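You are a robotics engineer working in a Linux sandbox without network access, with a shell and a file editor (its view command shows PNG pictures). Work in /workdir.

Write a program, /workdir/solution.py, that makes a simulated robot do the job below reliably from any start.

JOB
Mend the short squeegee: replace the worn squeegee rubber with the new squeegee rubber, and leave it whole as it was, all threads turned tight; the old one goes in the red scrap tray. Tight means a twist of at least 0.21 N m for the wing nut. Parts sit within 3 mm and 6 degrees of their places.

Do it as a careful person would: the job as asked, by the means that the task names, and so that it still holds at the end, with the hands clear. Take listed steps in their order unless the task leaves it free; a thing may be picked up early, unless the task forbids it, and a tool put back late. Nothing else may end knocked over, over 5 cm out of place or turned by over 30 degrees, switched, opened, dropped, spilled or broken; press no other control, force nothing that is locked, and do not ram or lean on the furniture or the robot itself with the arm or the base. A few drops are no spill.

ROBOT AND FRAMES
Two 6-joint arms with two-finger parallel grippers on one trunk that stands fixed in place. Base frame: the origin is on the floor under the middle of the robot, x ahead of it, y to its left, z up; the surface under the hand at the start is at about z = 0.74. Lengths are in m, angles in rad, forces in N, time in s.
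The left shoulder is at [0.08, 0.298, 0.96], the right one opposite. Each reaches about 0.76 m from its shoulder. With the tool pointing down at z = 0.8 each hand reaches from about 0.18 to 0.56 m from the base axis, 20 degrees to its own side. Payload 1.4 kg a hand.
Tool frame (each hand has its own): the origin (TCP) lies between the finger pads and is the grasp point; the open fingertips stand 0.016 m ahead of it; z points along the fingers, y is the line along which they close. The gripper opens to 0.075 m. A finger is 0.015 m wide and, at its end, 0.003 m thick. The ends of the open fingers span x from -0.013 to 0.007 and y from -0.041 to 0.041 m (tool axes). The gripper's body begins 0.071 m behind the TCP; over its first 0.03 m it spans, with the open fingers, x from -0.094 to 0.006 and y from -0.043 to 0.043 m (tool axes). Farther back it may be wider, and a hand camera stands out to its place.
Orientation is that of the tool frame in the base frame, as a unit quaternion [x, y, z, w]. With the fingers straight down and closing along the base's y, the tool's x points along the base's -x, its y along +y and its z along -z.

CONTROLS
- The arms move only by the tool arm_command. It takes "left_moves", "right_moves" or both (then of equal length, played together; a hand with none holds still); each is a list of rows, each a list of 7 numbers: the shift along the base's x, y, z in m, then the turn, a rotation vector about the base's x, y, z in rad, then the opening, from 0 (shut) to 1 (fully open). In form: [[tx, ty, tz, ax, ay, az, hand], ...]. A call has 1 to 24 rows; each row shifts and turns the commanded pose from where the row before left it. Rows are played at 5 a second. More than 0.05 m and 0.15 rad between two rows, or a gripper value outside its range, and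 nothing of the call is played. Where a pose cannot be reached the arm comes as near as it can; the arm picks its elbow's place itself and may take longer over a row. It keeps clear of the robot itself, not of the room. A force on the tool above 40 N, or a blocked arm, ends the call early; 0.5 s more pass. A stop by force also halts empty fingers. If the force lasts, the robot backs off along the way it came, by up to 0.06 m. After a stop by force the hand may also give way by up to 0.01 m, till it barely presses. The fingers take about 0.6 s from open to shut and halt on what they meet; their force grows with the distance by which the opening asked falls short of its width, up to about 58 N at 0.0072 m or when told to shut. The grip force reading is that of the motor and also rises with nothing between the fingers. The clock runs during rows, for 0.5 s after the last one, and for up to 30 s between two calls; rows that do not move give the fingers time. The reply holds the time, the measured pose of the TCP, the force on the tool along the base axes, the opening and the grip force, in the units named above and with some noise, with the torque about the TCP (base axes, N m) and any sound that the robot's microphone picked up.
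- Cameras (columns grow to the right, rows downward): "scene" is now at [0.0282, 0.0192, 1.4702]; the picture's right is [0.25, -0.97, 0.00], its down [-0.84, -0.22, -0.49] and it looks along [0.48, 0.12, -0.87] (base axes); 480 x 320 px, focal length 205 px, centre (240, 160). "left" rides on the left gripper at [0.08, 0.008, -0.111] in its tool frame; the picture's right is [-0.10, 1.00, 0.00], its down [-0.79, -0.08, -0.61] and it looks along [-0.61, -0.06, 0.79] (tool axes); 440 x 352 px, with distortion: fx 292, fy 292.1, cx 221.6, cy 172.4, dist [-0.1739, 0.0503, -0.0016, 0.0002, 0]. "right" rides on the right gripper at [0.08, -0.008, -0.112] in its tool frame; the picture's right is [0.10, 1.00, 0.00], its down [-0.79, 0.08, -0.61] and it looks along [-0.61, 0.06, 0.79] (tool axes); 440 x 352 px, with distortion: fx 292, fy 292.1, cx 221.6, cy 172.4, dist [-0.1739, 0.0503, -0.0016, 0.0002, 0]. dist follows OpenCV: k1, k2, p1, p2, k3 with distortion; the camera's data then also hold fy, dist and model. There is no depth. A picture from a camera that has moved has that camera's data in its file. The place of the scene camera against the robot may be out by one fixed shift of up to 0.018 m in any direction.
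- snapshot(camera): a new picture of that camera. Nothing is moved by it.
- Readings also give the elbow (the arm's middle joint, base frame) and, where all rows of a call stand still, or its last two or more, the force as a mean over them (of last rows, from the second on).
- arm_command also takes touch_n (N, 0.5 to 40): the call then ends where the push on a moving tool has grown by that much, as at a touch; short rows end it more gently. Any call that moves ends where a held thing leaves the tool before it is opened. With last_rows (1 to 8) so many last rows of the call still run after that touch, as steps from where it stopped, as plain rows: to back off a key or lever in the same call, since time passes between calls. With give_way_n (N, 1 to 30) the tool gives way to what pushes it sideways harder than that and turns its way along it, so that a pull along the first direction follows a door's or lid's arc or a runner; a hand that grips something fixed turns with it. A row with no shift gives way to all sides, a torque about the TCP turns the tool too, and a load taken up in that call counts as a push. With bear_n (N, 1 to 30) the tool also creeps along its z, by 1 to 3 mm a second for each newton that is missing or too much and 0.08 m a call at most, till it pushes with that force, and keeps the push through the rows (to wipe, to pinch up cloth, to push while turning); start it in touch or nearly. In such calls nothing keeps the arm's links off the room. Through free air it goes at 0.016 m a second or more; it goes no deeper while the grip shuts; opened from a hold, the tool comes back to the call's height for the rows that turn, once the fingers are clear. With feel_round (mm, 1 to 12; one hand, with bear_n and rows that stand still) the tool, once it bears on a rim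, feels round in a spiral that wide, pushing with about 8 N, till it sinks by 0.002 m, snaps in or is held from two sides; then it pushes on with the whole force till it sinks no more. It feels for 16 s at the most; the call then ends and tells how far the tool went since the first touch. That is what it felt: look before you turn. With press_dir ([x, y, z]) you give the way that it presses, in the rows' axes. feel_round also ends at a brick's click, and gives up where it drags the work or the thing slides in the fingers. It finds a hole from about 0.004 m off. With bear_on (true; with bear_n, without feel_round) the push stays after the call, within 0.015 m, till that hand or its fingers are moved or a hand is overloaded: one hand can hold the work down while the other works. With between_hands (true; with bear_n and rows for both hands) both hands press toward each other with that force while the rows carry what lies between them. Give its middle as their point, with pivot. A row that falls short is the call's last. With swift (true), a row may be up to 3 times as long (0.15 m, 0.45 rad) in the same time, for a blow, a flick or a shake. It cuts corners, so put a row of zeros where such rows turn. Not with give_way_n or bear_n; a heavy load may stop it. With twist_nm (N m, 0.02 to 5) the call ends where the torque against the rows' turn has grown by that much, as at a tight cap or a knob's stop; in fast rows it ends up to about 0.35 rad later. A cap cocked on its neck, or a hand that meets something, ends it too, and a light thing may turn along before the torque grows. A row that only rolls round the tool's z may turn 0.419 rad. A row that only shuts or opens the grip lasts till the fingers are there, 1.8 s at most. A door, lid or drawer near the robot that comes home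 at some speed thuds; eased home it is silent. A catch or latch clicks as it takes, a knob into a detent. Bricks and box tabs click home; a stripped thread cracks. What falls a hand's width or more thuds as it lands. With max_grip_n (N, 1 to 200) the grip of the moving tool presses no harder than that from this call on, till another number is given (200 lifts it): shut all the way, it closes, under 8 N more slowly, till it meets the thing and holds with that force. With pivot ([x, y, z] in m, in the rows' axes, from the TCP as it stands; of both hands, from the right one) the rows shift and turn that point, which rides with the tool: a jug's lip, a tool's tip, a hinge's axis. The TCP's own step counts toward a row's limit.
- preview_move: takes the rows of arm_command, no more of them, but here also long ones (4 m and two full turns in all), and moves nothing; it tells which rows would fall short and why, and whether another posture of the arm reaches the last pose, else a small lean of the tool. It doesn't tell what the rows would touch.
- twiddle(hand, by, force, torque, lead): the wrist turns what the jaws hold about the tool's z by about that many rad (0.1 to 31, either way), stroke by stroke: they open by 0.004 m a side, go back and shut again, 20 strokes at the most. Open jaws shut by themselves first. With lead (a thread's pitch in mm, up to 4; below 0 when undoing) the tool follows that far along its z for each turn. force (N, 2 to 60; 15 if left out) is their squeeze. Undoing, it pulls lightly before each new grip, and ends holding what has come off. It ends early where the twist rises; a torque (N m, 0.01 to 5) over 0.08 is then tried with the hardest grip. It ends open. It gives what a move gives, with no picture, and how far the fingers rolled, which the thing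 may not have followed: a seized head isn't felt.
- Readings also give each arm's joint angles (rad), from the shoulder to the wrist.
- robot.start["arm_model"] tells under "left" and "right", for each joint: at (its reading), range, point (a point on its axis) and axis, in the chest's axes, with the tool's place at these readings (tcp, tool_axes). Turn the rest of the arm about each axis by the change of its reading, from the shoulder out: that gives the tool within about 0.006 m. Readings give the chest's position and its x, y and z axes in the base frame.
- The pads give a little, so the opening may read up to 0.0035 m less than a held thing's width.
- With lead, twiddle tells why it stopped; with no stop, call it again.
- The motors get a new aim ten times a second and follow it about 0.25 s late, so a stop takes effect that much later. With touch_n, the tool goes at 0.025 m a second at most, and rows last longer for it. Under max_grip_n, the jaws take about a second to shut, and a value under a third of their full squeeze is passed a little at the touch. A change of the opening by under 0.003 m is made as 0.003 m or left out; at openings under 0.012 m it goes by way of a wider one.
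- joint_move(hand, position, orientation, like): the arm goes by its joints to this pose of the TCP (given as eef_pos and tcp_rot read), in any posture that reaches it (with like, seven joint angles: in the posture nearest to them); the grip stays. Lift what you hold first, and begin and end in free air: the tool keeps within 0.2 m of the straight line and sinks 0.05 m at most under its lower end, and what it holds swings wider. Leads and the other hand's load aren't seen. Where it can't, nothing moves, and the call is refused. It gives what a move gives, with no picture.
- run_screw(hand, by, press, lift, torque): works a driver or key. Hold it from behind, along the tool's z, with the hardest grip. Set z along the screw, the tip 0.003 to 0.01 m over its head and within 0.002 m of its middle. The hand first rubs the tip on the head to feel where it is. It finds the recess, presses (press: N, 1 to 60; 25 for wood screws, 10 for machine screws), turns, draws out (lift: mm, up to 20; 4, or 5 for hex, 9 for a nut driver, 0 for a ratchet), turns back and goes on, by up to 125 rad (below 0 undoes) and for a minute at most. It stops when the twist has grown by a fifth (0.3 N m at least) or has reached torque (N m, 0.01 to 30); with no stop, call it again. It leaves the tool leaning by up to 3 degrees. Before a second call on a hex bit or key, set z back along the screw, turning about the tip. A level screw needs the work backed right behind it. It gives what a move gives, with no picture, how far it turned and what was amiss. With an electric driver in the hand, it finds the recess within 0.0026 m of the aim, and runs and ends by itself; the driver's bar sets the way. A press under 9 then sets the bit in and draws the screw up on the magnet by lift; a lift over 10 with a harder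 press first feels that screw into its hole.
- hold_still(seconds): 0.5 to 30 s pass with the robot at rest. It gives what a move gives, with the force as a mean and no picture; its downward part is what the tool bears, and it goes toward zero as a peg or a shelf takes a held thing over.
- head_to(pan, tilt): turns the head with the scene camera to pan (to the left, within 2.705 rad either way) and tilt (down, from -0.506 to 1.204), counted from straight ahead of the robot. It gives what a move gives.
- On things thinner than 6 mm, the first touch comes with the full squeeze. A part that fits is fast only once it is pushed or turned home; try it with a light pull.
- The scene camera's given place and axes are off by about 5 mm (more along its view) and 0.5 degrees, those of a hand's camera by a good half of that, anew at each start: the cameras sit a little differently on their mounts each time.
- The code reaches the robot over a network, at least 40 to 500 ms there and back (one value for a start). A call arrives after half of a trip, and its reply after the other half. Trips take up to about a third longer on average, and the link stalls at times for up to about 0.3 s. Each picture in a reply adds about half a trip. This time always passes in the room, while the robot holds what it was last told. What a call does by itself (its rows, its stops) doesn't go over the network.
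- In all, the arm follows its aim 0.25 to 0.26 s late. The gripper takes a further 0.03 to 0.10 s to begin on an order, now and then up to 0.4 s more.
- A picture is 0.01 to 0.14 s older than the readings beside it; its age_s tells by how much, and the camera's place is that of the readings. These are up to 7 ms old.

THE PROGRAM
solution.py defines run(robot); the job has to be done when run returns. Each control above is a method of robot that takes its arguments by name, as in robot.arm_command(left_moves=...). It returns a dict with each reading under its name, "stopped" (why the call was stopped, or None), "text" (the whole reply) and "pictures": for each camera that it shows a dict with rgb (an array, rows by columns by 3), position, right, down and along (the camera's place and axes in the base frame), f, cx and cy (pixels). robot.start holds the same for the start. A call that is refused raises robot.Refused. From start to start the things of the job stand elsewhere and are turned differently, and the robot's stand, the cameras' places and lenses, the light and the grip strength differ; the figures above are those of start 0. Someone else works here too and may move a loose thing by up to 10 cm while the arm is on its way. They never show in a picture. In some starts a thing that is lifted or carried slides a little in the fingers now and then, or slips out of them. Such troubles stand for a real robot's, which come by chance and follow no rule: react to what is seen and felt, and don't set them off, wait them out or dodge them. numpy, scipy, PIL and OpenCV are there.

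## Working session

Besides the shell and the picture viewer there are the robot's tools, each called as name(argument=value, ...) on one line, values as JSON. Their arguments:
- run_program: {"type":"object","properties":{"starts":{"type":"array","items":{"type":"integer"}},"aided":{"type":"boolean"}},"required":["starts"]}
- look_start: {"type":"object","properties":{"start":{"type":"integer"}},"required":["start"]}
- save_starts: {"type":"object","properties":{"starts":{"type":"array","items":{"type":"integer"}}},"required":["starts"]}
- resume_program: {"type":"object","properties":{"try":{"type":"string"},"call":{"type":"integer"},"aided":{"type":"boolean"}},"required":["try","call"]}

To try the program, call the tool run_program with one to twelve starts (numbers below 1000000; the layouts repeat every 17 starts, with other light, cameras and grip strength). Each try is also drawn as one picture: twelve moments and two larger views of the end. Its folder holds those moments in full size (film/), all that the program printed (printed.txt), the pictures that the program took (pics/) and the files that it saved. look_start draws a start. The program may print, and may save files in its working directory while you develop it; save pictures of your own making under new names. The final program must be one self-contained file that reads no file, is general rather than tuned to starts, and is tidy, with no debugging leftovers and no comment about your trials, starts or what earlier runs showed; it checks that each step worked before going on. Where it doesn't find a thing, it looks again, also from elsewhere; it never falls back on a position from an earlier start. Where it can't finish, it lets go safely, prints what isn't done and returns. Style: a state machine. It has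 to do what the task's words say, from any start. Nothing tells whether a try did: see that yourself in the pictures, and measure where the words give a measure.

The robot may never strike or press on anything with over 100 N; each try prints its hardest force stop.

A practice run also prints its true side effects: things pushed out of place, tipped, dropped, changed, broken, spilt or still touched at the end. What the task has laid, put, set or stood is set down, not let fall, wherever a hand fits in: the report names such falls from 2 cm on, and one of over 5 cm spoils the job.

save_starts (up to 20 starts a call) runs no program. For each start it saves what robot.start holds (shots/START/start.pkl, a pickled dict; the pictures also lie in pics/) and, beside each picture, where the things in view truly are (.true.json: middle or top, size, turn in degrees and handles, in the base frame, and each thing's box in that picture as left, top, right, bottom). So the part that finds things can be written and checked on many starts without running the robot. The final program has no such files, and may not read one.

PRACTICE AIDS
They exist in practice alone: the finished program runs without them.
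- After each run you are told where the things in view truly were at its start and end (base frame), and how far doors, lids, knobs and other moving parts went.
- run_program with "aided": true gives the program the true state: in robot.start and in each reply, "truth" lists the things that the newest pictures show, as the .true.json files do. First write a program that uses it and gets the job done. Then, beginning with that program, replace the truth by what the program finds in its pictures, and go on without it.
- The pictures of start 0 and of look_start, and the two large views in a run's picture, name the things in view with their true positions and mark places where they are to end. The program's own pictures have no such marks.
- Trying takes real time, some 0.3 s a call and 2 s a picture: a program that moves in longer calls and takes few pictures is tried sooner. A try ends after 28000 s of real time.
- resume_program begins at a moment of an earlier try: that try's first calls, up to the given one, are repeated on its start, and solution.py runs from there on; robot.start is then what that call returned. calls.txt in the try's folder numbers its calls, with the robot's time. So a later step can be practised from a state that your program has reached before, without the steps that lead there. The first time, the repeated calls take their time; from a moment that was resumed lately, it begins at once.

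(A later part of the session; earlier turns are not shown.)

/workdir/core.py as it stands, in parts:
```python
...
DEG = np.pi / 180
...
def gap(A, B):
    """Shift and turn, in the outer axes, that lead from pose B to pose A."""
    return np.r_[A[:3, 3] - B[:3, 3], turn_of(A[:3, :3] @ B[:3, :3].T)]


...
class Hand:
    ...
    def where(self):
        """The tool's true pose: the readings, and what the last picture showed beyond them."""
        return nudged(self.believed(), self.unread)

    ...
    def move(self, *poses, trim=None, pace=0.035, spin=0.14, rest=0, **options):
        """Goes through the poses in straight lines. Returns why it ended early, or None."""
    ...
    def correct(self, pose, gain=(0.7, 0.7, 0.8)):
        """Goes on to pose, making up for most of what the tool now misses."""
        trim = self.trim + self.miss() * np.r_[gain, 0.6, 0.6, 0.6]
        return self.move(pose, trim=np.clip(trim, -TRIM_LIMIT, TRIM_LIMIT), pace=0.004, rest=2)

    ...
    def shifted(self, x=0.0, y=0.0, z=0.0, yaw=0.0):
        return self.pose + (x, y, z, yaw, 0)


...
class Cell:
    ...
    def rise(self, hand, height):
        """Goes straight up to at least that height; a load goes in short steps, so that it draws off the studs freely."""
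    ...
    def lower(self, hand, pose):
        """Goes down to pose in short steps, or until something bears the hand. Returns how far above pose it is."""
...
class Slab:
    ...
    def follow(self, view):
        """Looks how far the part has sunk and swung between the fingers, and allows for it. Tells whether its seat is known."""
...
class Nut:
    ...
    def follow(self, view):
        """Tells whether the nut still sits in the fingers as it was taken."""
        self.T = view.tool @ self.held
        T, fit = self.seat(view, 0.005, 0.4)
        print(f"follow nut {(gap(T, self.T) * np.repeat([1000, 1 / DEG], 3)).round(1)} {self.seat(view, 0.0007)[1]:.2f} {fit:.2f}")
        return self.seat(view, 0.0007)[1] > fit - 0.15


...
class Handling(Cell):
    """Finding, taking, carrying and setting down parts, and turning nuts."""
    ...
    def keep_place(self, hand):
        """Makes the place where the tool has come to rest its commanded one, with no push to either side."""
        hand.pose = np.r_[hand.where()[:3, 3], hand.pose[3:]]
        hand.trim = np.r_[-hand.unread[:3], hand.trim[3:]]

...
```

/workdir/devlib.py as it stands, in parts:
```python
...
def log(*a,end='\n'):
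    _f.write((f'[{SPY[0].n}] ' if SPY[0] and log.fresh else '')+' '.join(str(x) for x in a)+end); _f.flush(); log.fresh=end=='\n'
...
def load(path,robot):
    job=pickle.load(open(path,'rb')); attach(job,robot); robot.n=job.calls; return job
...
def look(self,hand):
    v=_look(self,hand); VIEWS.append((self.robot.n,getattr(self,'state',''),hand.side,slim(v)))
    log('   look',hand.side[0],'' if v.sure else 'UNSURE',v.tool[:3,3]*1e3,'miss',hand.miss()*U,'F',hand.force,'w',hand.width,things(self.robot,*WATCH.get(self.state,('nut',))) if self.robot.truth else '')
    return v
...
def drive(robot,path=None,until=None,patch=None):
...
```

```bash
cd /workdir && cat > solution.py <<'E'
import sys; sys.path.insert(0,'/workdir')
from devlib import *
rng=np.random.default_rng(1)
def experiment(job,h,pose0):
    robot=job.robot
    def short(): return h.where()[2,3]-pose0[2]
    for trial in range(30):
        bias=np.r_[rng.uniform(-0.0015,0.0015,2),0,rng.uniform(-0.8,0.8)*DEG,0]*(trial>2)
        pose=pose0+bias
        h.correct(np.r_[pose[:2],h.pose[2],pose[3:]],(0.8,0.8,0))
        s=job.lower(h,pose)
        mode=('sway','peck','swayyaw')[trial%3]
        log('--',trial,mode,(bias*[1e3,1e3,1,1/DEG,1]).round(1),'%.1f'%(s*1e3),h.force)
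        if s>0.004:
            if mode.startswith('sway'):
                base=h.pose.copy(); w0=h.where()
                for k in range(20):
                    r=0.002+0.00025*k; a=k*100*DEG
                    h.move(base+np.r_[r*np.cos(a),r*np.sin(a),0,(mode=='swayyaw')*(1+k/10)*DEG*np.sin(k*2.5),0],pace=0.003,rest=1)
                    log('     ',k,(gap(h.where(),w0)*U).round(1),h.force)
                    if short()<s-0.002: break
                s=job.lower(h,pose); log('   => sway',k,'%.1f'%(s*1e3))
            else:
                for k in range(12):
                    f=np.r_[rng.uniform(-0.0015,0.0015,2),0,rng.uniform(-0.8,0.8)*DEG,0]
                    job.keep_place(h); h.move(h.shifted(z=0.005),rest=1)
                    h.correct(np.r_[(pose+f)[:2],h.pose[2],(pose+f)[3:]],(0.8,0.8,0))
                    s=job.lower(h,pose+f); log('     ',k,(f*[1e3,1e3,1,1/DEG,1]).round(1),'%.1f'%(s*1e3))
                    if s<0.004: break
                log('   => peck',k,'%.1f'%(s*1e3))
        job.keep_place(h); job.rise(h,0.031); job.new.follow(job.look(h))
    raise RuntimeError
def run(robot):
    Handling.slide_home=experiment
    drive(robot,'/workdir/runs/034_start27/s_384.pkl')
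E
```

```text
(no output)
```

resume_program(try="034_start27", call=384, aided=true)

```text
start 27: the program ran to its end; ended at 1756 s after 817 calls; force stops 0; side effects: squeegee rubber is still touched; picture: runs/035_start27/film.png
truly, at the start (base frame, m): new squeegee rubber middle [0.469, 0.245, 0.761], turned -90.0 degrees; clamp bar middle [0.455, 0.01, 0.768], turned -90.0 degrees; wing nut middle [0.455, 0.055, 0.781], turned -90.0 degrees; wing nut middle [0.455, -0.035, 0.781], turned -90.0 degrees; worn squeegee rubber middle [0.443, 0.01, 0.759], turned -90.0 degrees; red scrap tray top [0.475, -0.23, 0.753], turned -90.0 degrees; red scrap tray middle [0.475, -0.23, 0.761], turned -90.0 degrees; squeegee work board middle [0.425, 0.01, 0.748], turned -90.0 degrees; squeegee holder middle [0.479, 0.01, 0.767], turned -90.0 degrees
truly, at the end (base frame, m): new squeegee rubber middle [0.444, 0.009, 0.781], turned -90.0 degrees; clamp bar middle [0.327, 0.01, 0.753], turned -90.0 degrees; wing nut middle [0.381, 0.07, 0.758], turned 146.0 degrees; wing nut middle [0.381, -0.05, 0.758], turned -143.0 degrees; worn squeegee rubber middle [0.475, -0.23, 0.757], turned -89.0 degrees; red scrap tray top [0.476, -0.23, 0.753], turned -90.0 degrees; squeegee work board middle [0.426, 0.01, 0.748], turned -90.0 degrees; squeegee holder middle [0.48, 0.009, 0.767], turned -90.0 degrees; red scrap tray middle [0.476, -0.23, 0.761], turned -90.0 degrees; squeegee leaflet middle [0.743, -0.026, 0.873], turned -105.0 degrees
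EXC
```

```bash
cd /workdir && grep -- "-- \|=> " runs/035_start27/dev.txt | cut -c1-110; grep -A22 -m2 -- "-- .*sway" runs/035_start27/dev.txt | cut -c1-120 | head -40
```

```text
[431] -- 0 sway [ 0.  0.  0. -0.  0.] 1.6 [-0.58  0.9   1.26]
[445] -- 1 peck [ 0. -0.  0. -0.  0.] 0.8 [ 0.14 -0.16  1.21]
[460] -- 2 swayyaw [ 0. -0.  0.  0.  0.] 1.2 [-0.15  0.25  1.45]
[474] -- 3 sway [-1.4  0.8  0.   0.1  0. ] 1.9 [-1.15  1.    1.21]
[486] -- 4 peck [-0.5  0.9  0.  -0.3  0. ] 8.8 [ 1.47 -0.08  6.15]
[513]    => peck 4 1.5
[525] -- 5 swayyaw [ 0.  -1.2  0.   0.2  0. ] 8.1 [ 3.25 -2.49  8.87]
[546]    => sway 19 8.1
[561] -- 6 sway [0.8 0.3 0.  0.7 0. ] 1.9 [-1.82  1.53  0.65]
[576] -- 7 peck [-1.4  0.1  0.  -0.1  0. ] 0.8 [-3.36  1.93  2.08]
[590] -- 8 swayyaw [-1.3  0.4  0.   0.6  0. ] 8.3 [-3.26  2.43  5.78]
[600]    => sway 8 1.3
[612] -- 9 sway [ 0.3 -0.7  0.   0.5  0. ] 8.7 [ 1.93 -1.18  7.55]
[633]    => sway 19 8.5
[646] -- 10 peck [0.  0.  0.  0.4 0. ] 8.3 [ 2.59 -3.19 10.5 ]
[658]    => peck 1 0.5
[672] -- 11 swayyaw [-0.9 -1.3  0.   0.6  0. ] 8.4 [-6.08  4.98  6.41]
[678]    => sway 3 0.4
[693] -- 12 sway [ 1.1  1.1  0.  -0.   0. ] 1.6 [-3.23  2.18  0.78]
[707] -- 13 peck [-0.7 -1.5  0.   0.2  0. ] 7.9 [ 1.42 -1.76  7.34]
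[714]    => peck 0 1.8
[729] -- 14 swayyaw [-0.9  0.4  0.   0.5  0. ] 2.0 [0.25 0.17 1.42]
[742] -- 15 sway [ 1.4 -1.   0.  -0.   0. ] 8.4 [ 0.74 -0.29  8.13]
[763]    => sway 19 7.0
[775] -- 16 peck [ 1.2 -0.2  0.   0.1  0. ] 8.5 [ 3.78 -3.06  7.28]
[803]    => peck 4 0.5
[817] -- 17 swayyaw [ 0.6 -1.   0.  -0.2  0. ] 8.8 [ 3.14 -2.69  7.7 ]
[838]    => sway 19 7.0
[850] -- 18 sway [-1.5 -0.7  0.  -0.1  0. ] 8.6 [1.1  0.17 5.37]
[871]    => sway 19 8.1
[883] -- 19 peck [-1.2  0.4  0.  -0.2  0. ] 7.8 [ 3.68 -1.67  4.81]
[942]    => peck 10 3.9
[954] -- 20 swayyaw [1.4 0.8 0.  0.5 0. ] 10.5 [-5.85  4.16  7.24]
[964]    => sway 8 5.2
[976] -- 21 sway [0.8 0.3 0.  0.7 0. ] 9.9 [ 1.69 -1.58  6.79]
[985]    => sway 5 2.5
[997] -- 22 peck [ 0.6  0.   0.  -0.7  0. ] 10.2 [-4.2   2.27  5.6 ]
[1015]    => peck 2 1.4
[1027] -- 23 swayyaw [ 1.4 -0.3  0.  -0.3  0. ] 7.3 [0.   0.48 5.53]
[1043]    => sway 12 1.8
[1058] -- 24 sway [ 1.  -1.1  0.   0.4  0. ] 1.5 [-1.43  0.35  3.27]
[1074] -- 25 peck [-0.9 -0.3  0.  -0.4  0. ] 2.4 [-0.32  0.35  4.61]
[1086] -- 26 swayyaw [ 1.  -0.3  0.   0.8  0. ] 9.5 [-6.03  3.92  7.86]
[1107]    => sway 19 8.5
[1122] -- 27 sway [0.4 0.6 0.  0.  0. ] 0.4 [ 4.52 -3.83  4.87]
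[1136] -- 28 peck [-0.6 -0.3  0.   0.7  0. ] 9.1 [-5.22  3.55  7.24]
[1164]    => peck 4 1.9
[1176] -- 29 swayyaw [ 1.2 -1.4  0.  -0.3  0. ] 9.3 [ 3.45 -3.47  9.23]
[1197]    => sway 19 8.4
[431] -- 0 sway [ 0.  0.  0. -0.  0.] 1.6 [-0.58  0.9   1.26]
[435]    look l  [-12.81  17.97  27.41] miss [ 0.97 -0.6   2.4   0.06 -0.02 -0.17] F [ 0.72 -0.56 -3.84] w 0.044 [('new 
[435] follow new rubber [ 0.   0.   0.1  0.4  0.  -0. ] 0.59 0.59
[445] -- 1 peck [ 0. -0.  0. -0.  0.] 0.8 [ 0.14 -0.16  1.21]
[449]    look l  [-11.49  17.49  30.21] miss [-0.79  0.36 -1.23  0.    0.12  0.02] F [-0.12 -0.41 -3.72] w 0.044 [('new 
[449] follow new rubber [ 0.  -0.   0.2 -0.2  0.   0. ] 0.61 0.61
[460] -- 2 swayyaw [ 0. -0.  0.  0.  0.] 1.2 [-0.15  0.25  1.45]
[464]    look l  [-11.8   17.81  27.35] miss [-0.02 -0.54  2.04 -0.15 -0.14  0.06] F [ 0.4  -0.13 -3.43] w 0.044 [('new 
[464] follow new rubber [-0.   0.  -0.6 -0.   0.   0. ] 0.61 0.62
[474] -- 3 sway [-1.4  0.8  0.   0.1  0. ] 1.9 [-1.15  1.    1.21]
[478]    look l  [-12.95  18.86  28.67] miss [-0.59 -0.6   1.34  0.21  0.4  -0.04] F [ 1.64 -0.99 -4.15] w 0.044 [('new 
[478] follow new rubber [-0.   0.   0.2  0.3  0.   0. ] 0.60 0.60
[486] -- 4 peck [-0.5  0.9  0.  -0.3  0. ] 8.8 [ 1.47 -0.08  6.15]
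[491]       0 [-0.1 -1.1  0.  -0.2  0. ] 8.7
[496]       1 [-0.9 -0.7  0.   0.4  0. ] 8.5
[501]       2 [-0.7 -0.   0.   0.8  0. ] 8.9
[506]       3 [1.4 0.7 0.  0.1 0. ] 8.8
[513]       4 [-0.7 -1.   0.   0.8  0. ] 1.5
[513]    => peck 4 1.5
[517]    look l  [-12.79  16.44  27.98] miss [-0.45  0.57  1.65 -0.02 -0.02 -0.24] F [ 1.97 -0.63 -4.41] w 0.044 [('new 
[517] follow new rubber [ 0.  -0.   0.3 -0.6 -0.   0. ] 0.61 0.61
[525] -- 5 swayyaw [ 0.  -1.2  0.   0.2  0. ] 8.1 [ 3.25 -2.49  8.87]
[526]       0 [1.  0.8 0.  0.  0.2 0.1] [-7.8  5.4  7.7]
[527]       1 [ 1.   1.   0.2 -0.2 -0.3  0.4] [ 3.7 -3.3  8.1]
[528]       2 [-0.3 -1.1  0.1 -0.1 -0.4 -0.2] [-2.4  3.8  5.4]
[529]       3 [-0.1 -1.   0.1  0.2  0.   0.2] [-5.4  6.5  7. ]
[530]       4 [1.1 1.2 0.  0.1 0.1 0.5] [-0.3 -0.9  7.5]
[531]       5 [-0.1  0.2  0.2 -0.3 -0.7 -0.1] [ 4.5 -4.1  8.3]
[532]       6 [-0.8 -1.5  0.2  0.2 -0.1  0.5] [-5.7  8.4  5.5]
```

```bash
cd /workdir && python - <<'E'
import json
t=json.load(open('shots/0/pics/000_scene.true.json'))
for x in t['things']: print(x['name'],x.get('centre',x.get('top')),x.get('size'))
E
grep -ho "[0-9]*:[-0-9.]* tight" runs/034_*/dev.txt | tr '\n' ' '; cat src/b_view.py | sed -n 1,330p
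```

```text
new squeegee rubber [0.419, 0.345, 0.761] [0.16, 0.045, 0.009]
clamp bar [0.405, 0.11, 0.768] [0.16, 0.022, 0.008]
wing nut [0.405, 0.155, 0.781] [0.032, 0.013, 0.019]
wing nut [0.405, 0.065, 0.781] [0.032, 0.013, 0.019]
worn squeegee rubber [0.393, 0.11, 0.759] [0.16, 0.045, 0.009]
red scrap tray [0.425, -0.13, 0.753] [0.192, 0.082]
red scrap tray [0.425, -0.13, 0.761] [0.2, 0.09, 0.024]
squeegee work board [0.375, 0.11, 0.748] [0.72, 0.27, 0.017]
squeegee holder [0.429, 0.11, 0.767] [0.16, 0.07, 0.036]
squeegee leaflet [0.679, 0.192, 0.873] [0.42, 0.193, 0.265]
6:0.46 tight 4:0.49 tight 13:0.48 tight 6:0.47 tight 7:0.47 tight 31:0.49 tight 4:0.44 tight 34:0.43 tight 4:0.45 tight 4:0.46 tight 8:0.46 tight 31:0.47 tight 25:0.44 tight 20:0.55 tight 4:0.44 tight 17:0.44 tight 4:0.43 tight 35:0.45 tight 4:0.44 tight 22:0.44 tight 24:0.46 tight 22:0.46 tight 10:0.46 tight 6:0.46 tight # ---------------------------------------------------------------- pictures

class View:
    """A picture and the pose T of its camera."""

    def __init__(self, picture):
        self.rgb = np.asarray(picture["rgb"])
        self.h, self.w = self.rgb.shape[:2]
        self.f = np.array([picture["f"], picture.get("fy", picture["f"])], float)
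        self.c = np.array([picture["cx"], picture["cy"]], float) - 0.5
        self.dist = np.array(picture.get("dist", np.zeros(5)), float)
        axes = np.array([picture["right"], picture["down"], picture["along"]], float).T
        self.read = frame(picture["position"], Rotation.from_matrix(axes).as_matrix())
        self.T = self.read
        self.log = np.log(self.rgb.astype(np.float32) + 8)
        soft = cv2.GaussianBlur(self.log, (0, 0), 0.8)
        self.warmth = soft[..., 0] - soft[..., 2]
        self.greenness = soft[..., 1] - (soft[..., 0] + soft[..., 2]) / 2
        self.lightness = soft.mean(2)
        self.tone = self.wood = self.tensor = self.tool = None
        self.sure = False
        self.hidden = np.zeros((self.h, self.w), np.uint8)

    @property
    def eye(self):
        return self.T[:3, 3]

    def gradients(self):
        """The products xx, xy and yy of the colour gradient."""
        if self.tensor is None:
            soft = cv2.GaussianBlur(self.log, (0, 0), 0.7)
            grey = soft.mean(2, keepdims=True)
            gx, gy = (cv2.Sobel(np.concatenate([grey, 2 * (soft - grey)], 2), -1, *d) / 8 for d in ((1, 0), (0, 1)))
            self.tensor = np.stack([(gx * gx).sum(2), (gx * gy).sum(2), (gy * gy).sum(2)], -1)
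        return self.tensor

    def lens(self, Q):
        z = np.maximum(Q[..., 2], 1e-3)
        x, y = Q[..., 0] / z, Q[..., 1] / z
        k1, k2, p1, p2, k3 = self.dist.tolist()
        r2 = np.minimum(x * x + y * y, 2.5)
        k = 1 + r2 * (k1 + r2 * (k2 + r2 * k3))
        u = x * k + 2 * p1 * x * y + p2 * (r2 + 2 * x * x)
        v = y * k + p1 * (r2 + 2 * y * y) + 2 * p2 * x * y
        (fx, fy), (cx, cy) = self.f.tolist(), self.c.tolist()
        return np.stack([u * fx + cx, v * fy + cy], -1)

    def pixels(self, P):
        return self.lens((np.asarray(P) - self.eye) @ self.T[:3, :3])

    def inside(self, uv, margin=0):
        return (uv >= margin).all(-1) & (uv < np.array([self.w, self.h]) - 1 - margin).all(-1)

    def rays(self, uv):
        K = np.array([[self.f[0], 0, self.c[0]], [0, self.f[1], self.c[1]], [0, 0, 1]])
        n = cv2.undistortPointsIter(np.asarray(uv, float).reshape(-1, 1, 2), K, self.dist, None, None,
                                    (cv2.TERM_CRITERIA_COUNT, 20, 0)).reshape(-1, 2)
        return np.c_[n, np.ones(len(n))] @ self.T[:3, :3].T

    def hit(self, uv, z=0.0):
        d = self.rays(uv)
        return self.eye + d * ((z - self.eye[2]) / d[:, 2])[:, None]

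    def grid(self, plane, shape, step):
        """Pixels of a grid that starts at the origin of the frame plane and runs along its x and y."""
        M = (inv(self.T) @ plane).astype(np.float32)
        i = np.arange(shape[0], dtype=np.float32)[:, None, None] * step
        j = np.arange(shape[1], dtype=np.float32)[None, :, None] * step
        return self.lens(M[:3, 3] + i * M[:3, 0] + j * M[:3, 1]).astype(np.float32)

    def slide(self, P):
        """How the board points P under fixed pixels move when the camera is nudged."""
        d = P - self.eye
        J = np.concatenate([np.tile(np.eye(3), (len(d), 1, 1)), np.cross(d[:, None], np.eye(3))], 2)
        return J[:, :2] - (d[:, :2] / d[:, 2:])[:, :, None] * J[:, 2:]

    def cover(self, T, lo, hi):
        """Mask of the box from lo to hi in the frame T."""
        axes = [np.linspace(a, b, n) for a, b, n in zip(lo, hi, (5, 7, 2))]
        uv = self.pixels(apply(T, np.stack(np.meshgrid(*axes), -1).reshape(-1, 3)))
        mask = np.zeros((self.h, self.w), np.uint8)
        cv2.fillConvexPoly(mask, cv2.convexHull(np.clip(uv, -2000, 2000).round().astype(np.int32)), 1)
        return mask

    def tone_at(self, P):
        """The typical colour of the picture at the points P."""
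        uv = self.pixels(P)
        u, v = uv[self.inside(uv)].round().astype(int).T
        lit = self.lightness[v, u] > np.percentile(self.lightness[v, u], 80) - 0.5
        return np.array([np.median(c[v, u][lit]) for c in (self.warmth, self.greenness, self.lightness)])

    def mark_wood(self, margin=0.0):
        """Marks the bare board with its specks."""
        warm, green, light = self.tone
        m = (abs(self.warmth - warm) < 0.17) & (abs(self.greenness - green) < 0.07) & (self.lightness > light - 0.9)
        m = cv2.morphologyEx(m.astype(np.uint8), cv2.MORPH_OPEN, disk(2))
        _, label, stats, _ = cv2.connectedComponentsWithStats(1 - m, connectivity=4)
        speck = stats[:, cv2.CC_STAT_AREA] < 700
        speck[0] = True
        grow = np.array([margin, margin, 0])
        m = speck[label].astype(np.uint8) * (1 - self.cover(np.eye(4), HOLDER_BOX[0] - grow, HOLDER_BOX[1] + grow))
        m[[0, -1]] = m[:, [0, -1]] = 0
        self.wood = cv2.erode(m, disk(3))

    def colour(self, name):
        """How much each pixel has that colour, from 0 to 1, judged against the board's tone."""
        warm, green, light = (c - t for c, t in zip((self.warmth, self.greenness, self.lightness), self.tone))
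        if name == "dark":
            sheen = ramp(light, -0.2, -0.45) * ramp(warm, -0.27, -0.34)
            return np.maximum(ramp(light, -0.55, -1.0) * ramp(warm, 0.35, 0.1), sheen) * ramp(green, 0.25, 0.1)
        if name == "green":
            return ramp(green, 0.15, 0.4)
        if name == "red":
            return ramp(green, -0.14, -0.26)
        return ramp(warm, 0.2, 0.45) * ramp(green, -0.25, -0.12)


def find_pattern(views, z, centre, reach, yaws, patches, step=0.002):
    """Finds a flat pattern at the height z. A patch is (colour, weight, x from, x to, half length).

    Returns its frame and how well it fits, 1 at best."""
    rim = int(np.ceil(max(max(abs(p[2]), abs(p[3]), p[4]) for p in patches) / step)) + 1
    n = int(reach / step) + rim
    plane = frame((centre[0] - n * step, centre[1] - n * step, z))
    seen, colours = 0, {p[0]: 0 for p in patches}
    for view in views:
        uv = view.grid(plane, (2 * n + 1, 2 * n + 1), step)
        weight = cv2.remap(1 - view.hidden.astype(np.float32), uv, None, cv2.INTER_NEAREST)
        seen = seen + weight
        for name in colours:
            colours[name] = colours[name] + weight * cv2.remap(view.colour(name), uv, None, cv2.INTER_LINEAR)
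    layers = {name: c / np.maximum(seen, 1) for name, c in colours.items()}
    layers["seen"] = np.minimum(seen, 1)
    best, m = (-np.inf, None), 2 * (n - rim) + 1
    for yaw in yaws:
        M = cv2.getRotationMatrix2D((n, n), -yaw / DEG, 1)
        sums = {name: cv2.integral(cv2.warpAffine(layer, M, seen.shape)) for name, layer in layers.items()}
        fit = 0
        for name, weight, x0, x1, half in patches:
            a, b, c, d = (rim + int(round(e / step + 0.5 + 1e-6)) for e in (x0, x1, -half, half))
            total, area = (S[b:b + m, d:d + m] - S[a:a + m, d:d + m] - S[b:b + m, c:c + m] + S[a:a + m, c:c + m]
                           for S in (sums[name], sums["seen"]))
            size = (b - a) * (d - c)
            fit = fit + weight * (total + 0.25 * (size - area)) / size
        i, j = np.unravel_index(np.argmax(fit), fit.shape)
        if fit[i, j] > best[0]:
            best = (fit[i, j], flat_frame(centre[0], centre[1], z, yaw) @ frame(((i + rim - n) * step, (j + rim - n) * step, 0)))
    return best[1], best[0]


def slab_pattern(colour, half, border=0.008):
    """A rectangle of one colour with none of it round about."""
    x, y = half[:2]
    ratio = (x + border) * (y + border) / (x * y)
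    return [(colour, 1 + 0.5 / (ratio - 1), -x, x, y), (colour, -0.5 * ratio / (ratio - 1), -x - border, x + border, y + border)]


SQUEEGEE_PATTERN = [("dark", 0.4, -0.011, 0.011, 0.08), ("orange", 0.5, -0.034, -0.011, 0.08),
                    ("orange", 0.4, 0.035, 0.059, 0.08), ("orange", -0.3, -0.011, 0.03, 0.08),
                    ("orange", -0.6, -0.06, 0.085, 0.12), ("dark", -0.5, -0.06, 0.085, 0.12)]


def box_outline(eye, half, step=0.003):
    """Points along the outline of a box about the origin as seen from eye, with directions and inner points."""
    points, along = [], []
    for k in range(3):
        a, b = (i for i in range(3) if i != k)
        for sa in (-1, 1):
            for sb in (-1, 1):
                if (sa * eye[a] > half[a]) != (sb * eye[b] > half[b]):
                    q = np.zeros((max(2, int(2 * half[k] / step)), 3))
                    q[:, k] = np.linspace(-1, 1, len(q)) * (half[k] - 0.002)
                    q[:, a], q[:, b] = sa * half[a], sb * half[b]
                    points.append(q)
                    along.append(np.tile(np.eye(3)[k], (len(q), 1)))
    points, along = np.vstack(points), np.vstack(along)
    return points, along, points * along


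def finger_outline(width):
    """The same for the two fingertips, from the point between them, in the tool's axes."""
    edges = [((5.8, 0.7, 0), (5.8, 1.9, 0), 3), ((5.8, 2.9, -2), (5.8, 5.5, -16), 12),
             ((3.8, 0, 0), (-3.9, 0, 0), 7), ((-7.6, 0, -2), (-23.1, 0.4, -20), 12)]
    points = np.vstack([np.linspace(a, b, n) for a, b, n in edges]) / 1000 + (0, width / 2 + 0.0003, 0)
    along = np.vstack([np.tile(unit(np.subtract(b, a)), (n, 1)) for a, b, n in edges])
    inner = np.tile((0, width / 2 + 0.002, -0.01), (len(points), 1))
    return tuple(np.vstack([a, a * (1, -1, 1)]) for a in (points, along, inner))


def outline_pixels(view, T, outline):
    """Pixels and outward normals of an outline that is given in the frame T."""
    points, along, inner = outline
    uv = view.pixels(apply(T, points))
    normal = unit((view.pixels(apply(T, points + along * 1e-4)) - uv)[:, ::-1] * (1, -1))
    return uv, normal * np.sign(((uv - view.pixels(apply(T, inner))) * normal).sum(1))[:, None]


def find_edges(image, uv, normal, reach, least):
    """Along each normal, the place where the image falls most steeply."""
    d = np.arange(-reach - 1.5, reach + 1.6, 0.5)
    side = normal[:, ::-1] * (1, -1)
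    profile = sum(sample(image, (uv + side * k)[:, None] + normal[:, None] * d[:, None]) for k in (-1, 0, 1)) / 3
    fall, d = (profile[:, :-4] - profile[:, 4:]) / 2, d[2:-2]
    k = np.argmax(fall[:, 1:-1] * (1 - 0.4 * (d[1:-1] / (reach + 1)) ** 2), 1) + 1
    a, b, c = (fall[np.arange(len(k)), k + i] for i in (-1, 0, 1))
    offset = d[k] + 0.5 * np.clip((a - c) / np.minimum(2 * (a - 2 * b + c), -1e-9), -1, 1)
    return uv + normal * offset[:, None], (b > least) & (b >= a) & (b >= c)


def fit_outline(shots, place, spread, reaches, least=4.0):
    """Fits an outline to the edges in pictures.

    A shot is (view, image that is high inside the outline, outline as a function of the frame, hidden
    pixels or None); place gives the frame from parameters that are expected within spread of zero.
    Returns the parameters and the share of the outline in view that was found."""
    x = np.zeros(len(spread) + 1)
    for reach in reaches:
        seen, expected = [], 0
        for view, image, shape, hidden in shots:
            outline = shape(place(x))
            uv, normal = outline_pixels(view, place(x), outline)
            visible = view.inside(uv, 3)
            if hidden is not None:
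                visible &= sample(hidden, uv[None])[0] == 0
            edge, ok = find_edges(image, uv, normal, reach, least)
            ok &= visible
            expected += visible.sum()
            seen.append((view, outline[0][ok], edge[ok], normal[ok]))

        def misses(y):
            T = place(y)
            return np.concatenate([((v.pixels(apply(T, P)) - e) * n).sum(1) + y[-1] for v, P, e, n in seen])

        scale, prior = max(0.3, reach / 8), np.r_[spread, 0.3]
        for _ in range(4):
            r = misses(x)
            J = np.stack([(misses(x + e) - r) / 1e-3 for e in np.diag(prior) * 1e-3], 1)
            w = 1 / (1 + (r / scale) ** 2) / (2 * scale) ** 2
            x = x - prior * np.linalg.solve((J.T * w) @ J + np.eye(len(x)), (J.T * w) @ r + x / prior)
    return x[:-1], (abs(misses(x)) < 0.8).sum() / max(expected, 20)


def box_shape(view, half):
    return lambda T: box_outline(apply(inv(T), view.eye), half)


def darkness(view):
    return -np.minimum(view.rgb.max(2), 130).astype(np.float32)


def circle_edges(x, y, z, radius, n):
    a = (np.arange(n) + 0.5) * 2 * np.pi / n
    return np.c_[x + radius * np.cos(a), y + radius * np.sin(a), z + 0 * a, -np.sin(a), np.cos(a), 0 * a]


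def line_edges(a, b, n):
    a, b = np.array(a, float), np.array(b, float)
    return np.c_[a + (np.arange(n)[:, None] + 0.5) / n * (b - a), np.tile(unit(b - a), (n, 1))]


def nut_edges():
    """Points and directions of the edges on a wing nut's upper side; its wings lie along x."""
    edges = [circle_edges(0, 0, HUB_TOP, 0.0065, 28), circle_edges(0, 0, HUB_TOP, 0.003, 16)]
    for s in (-1, 1):
        root, peak, end = (np.array([s * r, 0, z]) for r, z in ((0.0055, HUB_TOP), (0.0112, 0.0187), (0.0152, 0.0177)))
        side = np.array([0, 0.0018, 0])
        edges += [line_edges(a + t, b + t, n) for a, b, n in ((root, peak, 4), (peak, end, 3)) for t in (side, -side)]
        edges += [line_edges(a - side, a + side, 2) for a in (peak, end)]
    return np.vstack(edges)


def held_nut_edges(near):
    """Those edges of a nut between the fingers that run across its wings; near is the camera's side of it along x."""
    top, bottom = circle_edges(0, 0, HUB_TOP, 0.0065, 48), circle_edges(0, 0, 0, 0.0065, 48)
    beside = (abs(top[:, 1]) > 0.002) & (abs(top[:, 1]) < 0.0055)
    return np.vstack([top[beside], bottom[beside & (bottom[:, 0] * near > 0)]]
                     + [line_edges((-near * x, -0.0015, z), (-near * x, 0.0015, z), 5) for x, z in ((0.0112, 0.0187), (0.0152, 0.0177))])


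def stud_edges(eye, foot):
    """The same for a stud that shows from the height foot up, as seen from eye."""
    side = 0.003 * unit(np.cross(eye, (0, 0, 1)))
    rim, base = circle_edges(0, 0, STUD_TOP - 0.0007, 0.003, 20), circle_edges(0, 0, foot, 0.0033, 16)
    return np.vstack([circle_edges(0, 0, STUD_TOP, 0.0023, 8), rim[rim[:, :2] @ eye[:2] < 0], base[base[:, :2] @ eye[:2] > 0]]
                     + [line_edges(t + (0, 0, foot + 0.001), t + (0, 0, STUD_TOP - 0.001), 10) for t in (side, -side)])


def edge_fit(view, edges, frames):
    """How clearly the edges show, from 0 to 1, with the thing in each of the frames."""
    M = (inv(view.T) @ frames).astype(np.float32)
    points, along = (edges[:, k:k + 3].astype(np.float32) @ M[:, :3, :3].transpose(0, 2, 1) for k in (0, 3))
    points += M[:, None, :3, 3]
    uv = view.lens(points)
    t = unit(view.lens(points + along * np.float32(1e-3)) - uv)
    J = cv2.remap(view.gradients(), uv, None, cv2.INTER_CUBIC)
    across = J[..., 0] * t[..., 1] ** 2 - 2 * J[..., 1] * t[..., 0] * t[..., 1] + J[..., 2] * t[..., 0] ** 2
    across, askew = np.sqrt(np.maximum([across, J[..., 0] + J[..., 2] - across], 0))
    seen = cv2.remap(1 - view.hidden, uv, None, cv2.INTER_NEAREST)
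    return (seen * (across - askew) / (across + askew + 0.05)).sum(1) / np.maximum(seen.sum(1), 0.7 * len(edges))


def match_edges(shots, T, reach, step):
    """Seeks a thing within reach of the frame T: shifts and turns about its own axes.

    A shot is (view, edges). Returns the best frame and its fit."""
    reach, step = np.array(reach, float), np.array(step, float)
    best, counts = np.zeros(6), np.round(reach / step)
    for _ in range(7):
        X = best + np.stack(np.meshgrid(*(np.arange(-n, n + 1) for n in counts)), -1).reshape(-1, 6) * step
        frames = np.tile(np.eye(4), (len(X), 1, 1))
        frames[:, :3, 3], frames[:, :3, :3] = X[:, :3], Rotation.from_rotvec(X[:, 3:]).as_matrix()
        frames = T @ frames
        fit = np.concatenate([np.mean([edge_fit(view, edges, frames[k:k + 4000]) for view, edges in shots], 0)
                              for k in range(0, len(X), 4000)])
        k = np.argmax(fit)
        best, counts, step = X[k], np.sign(reach), step * 0.6
    return frames[k], fit[k]
```

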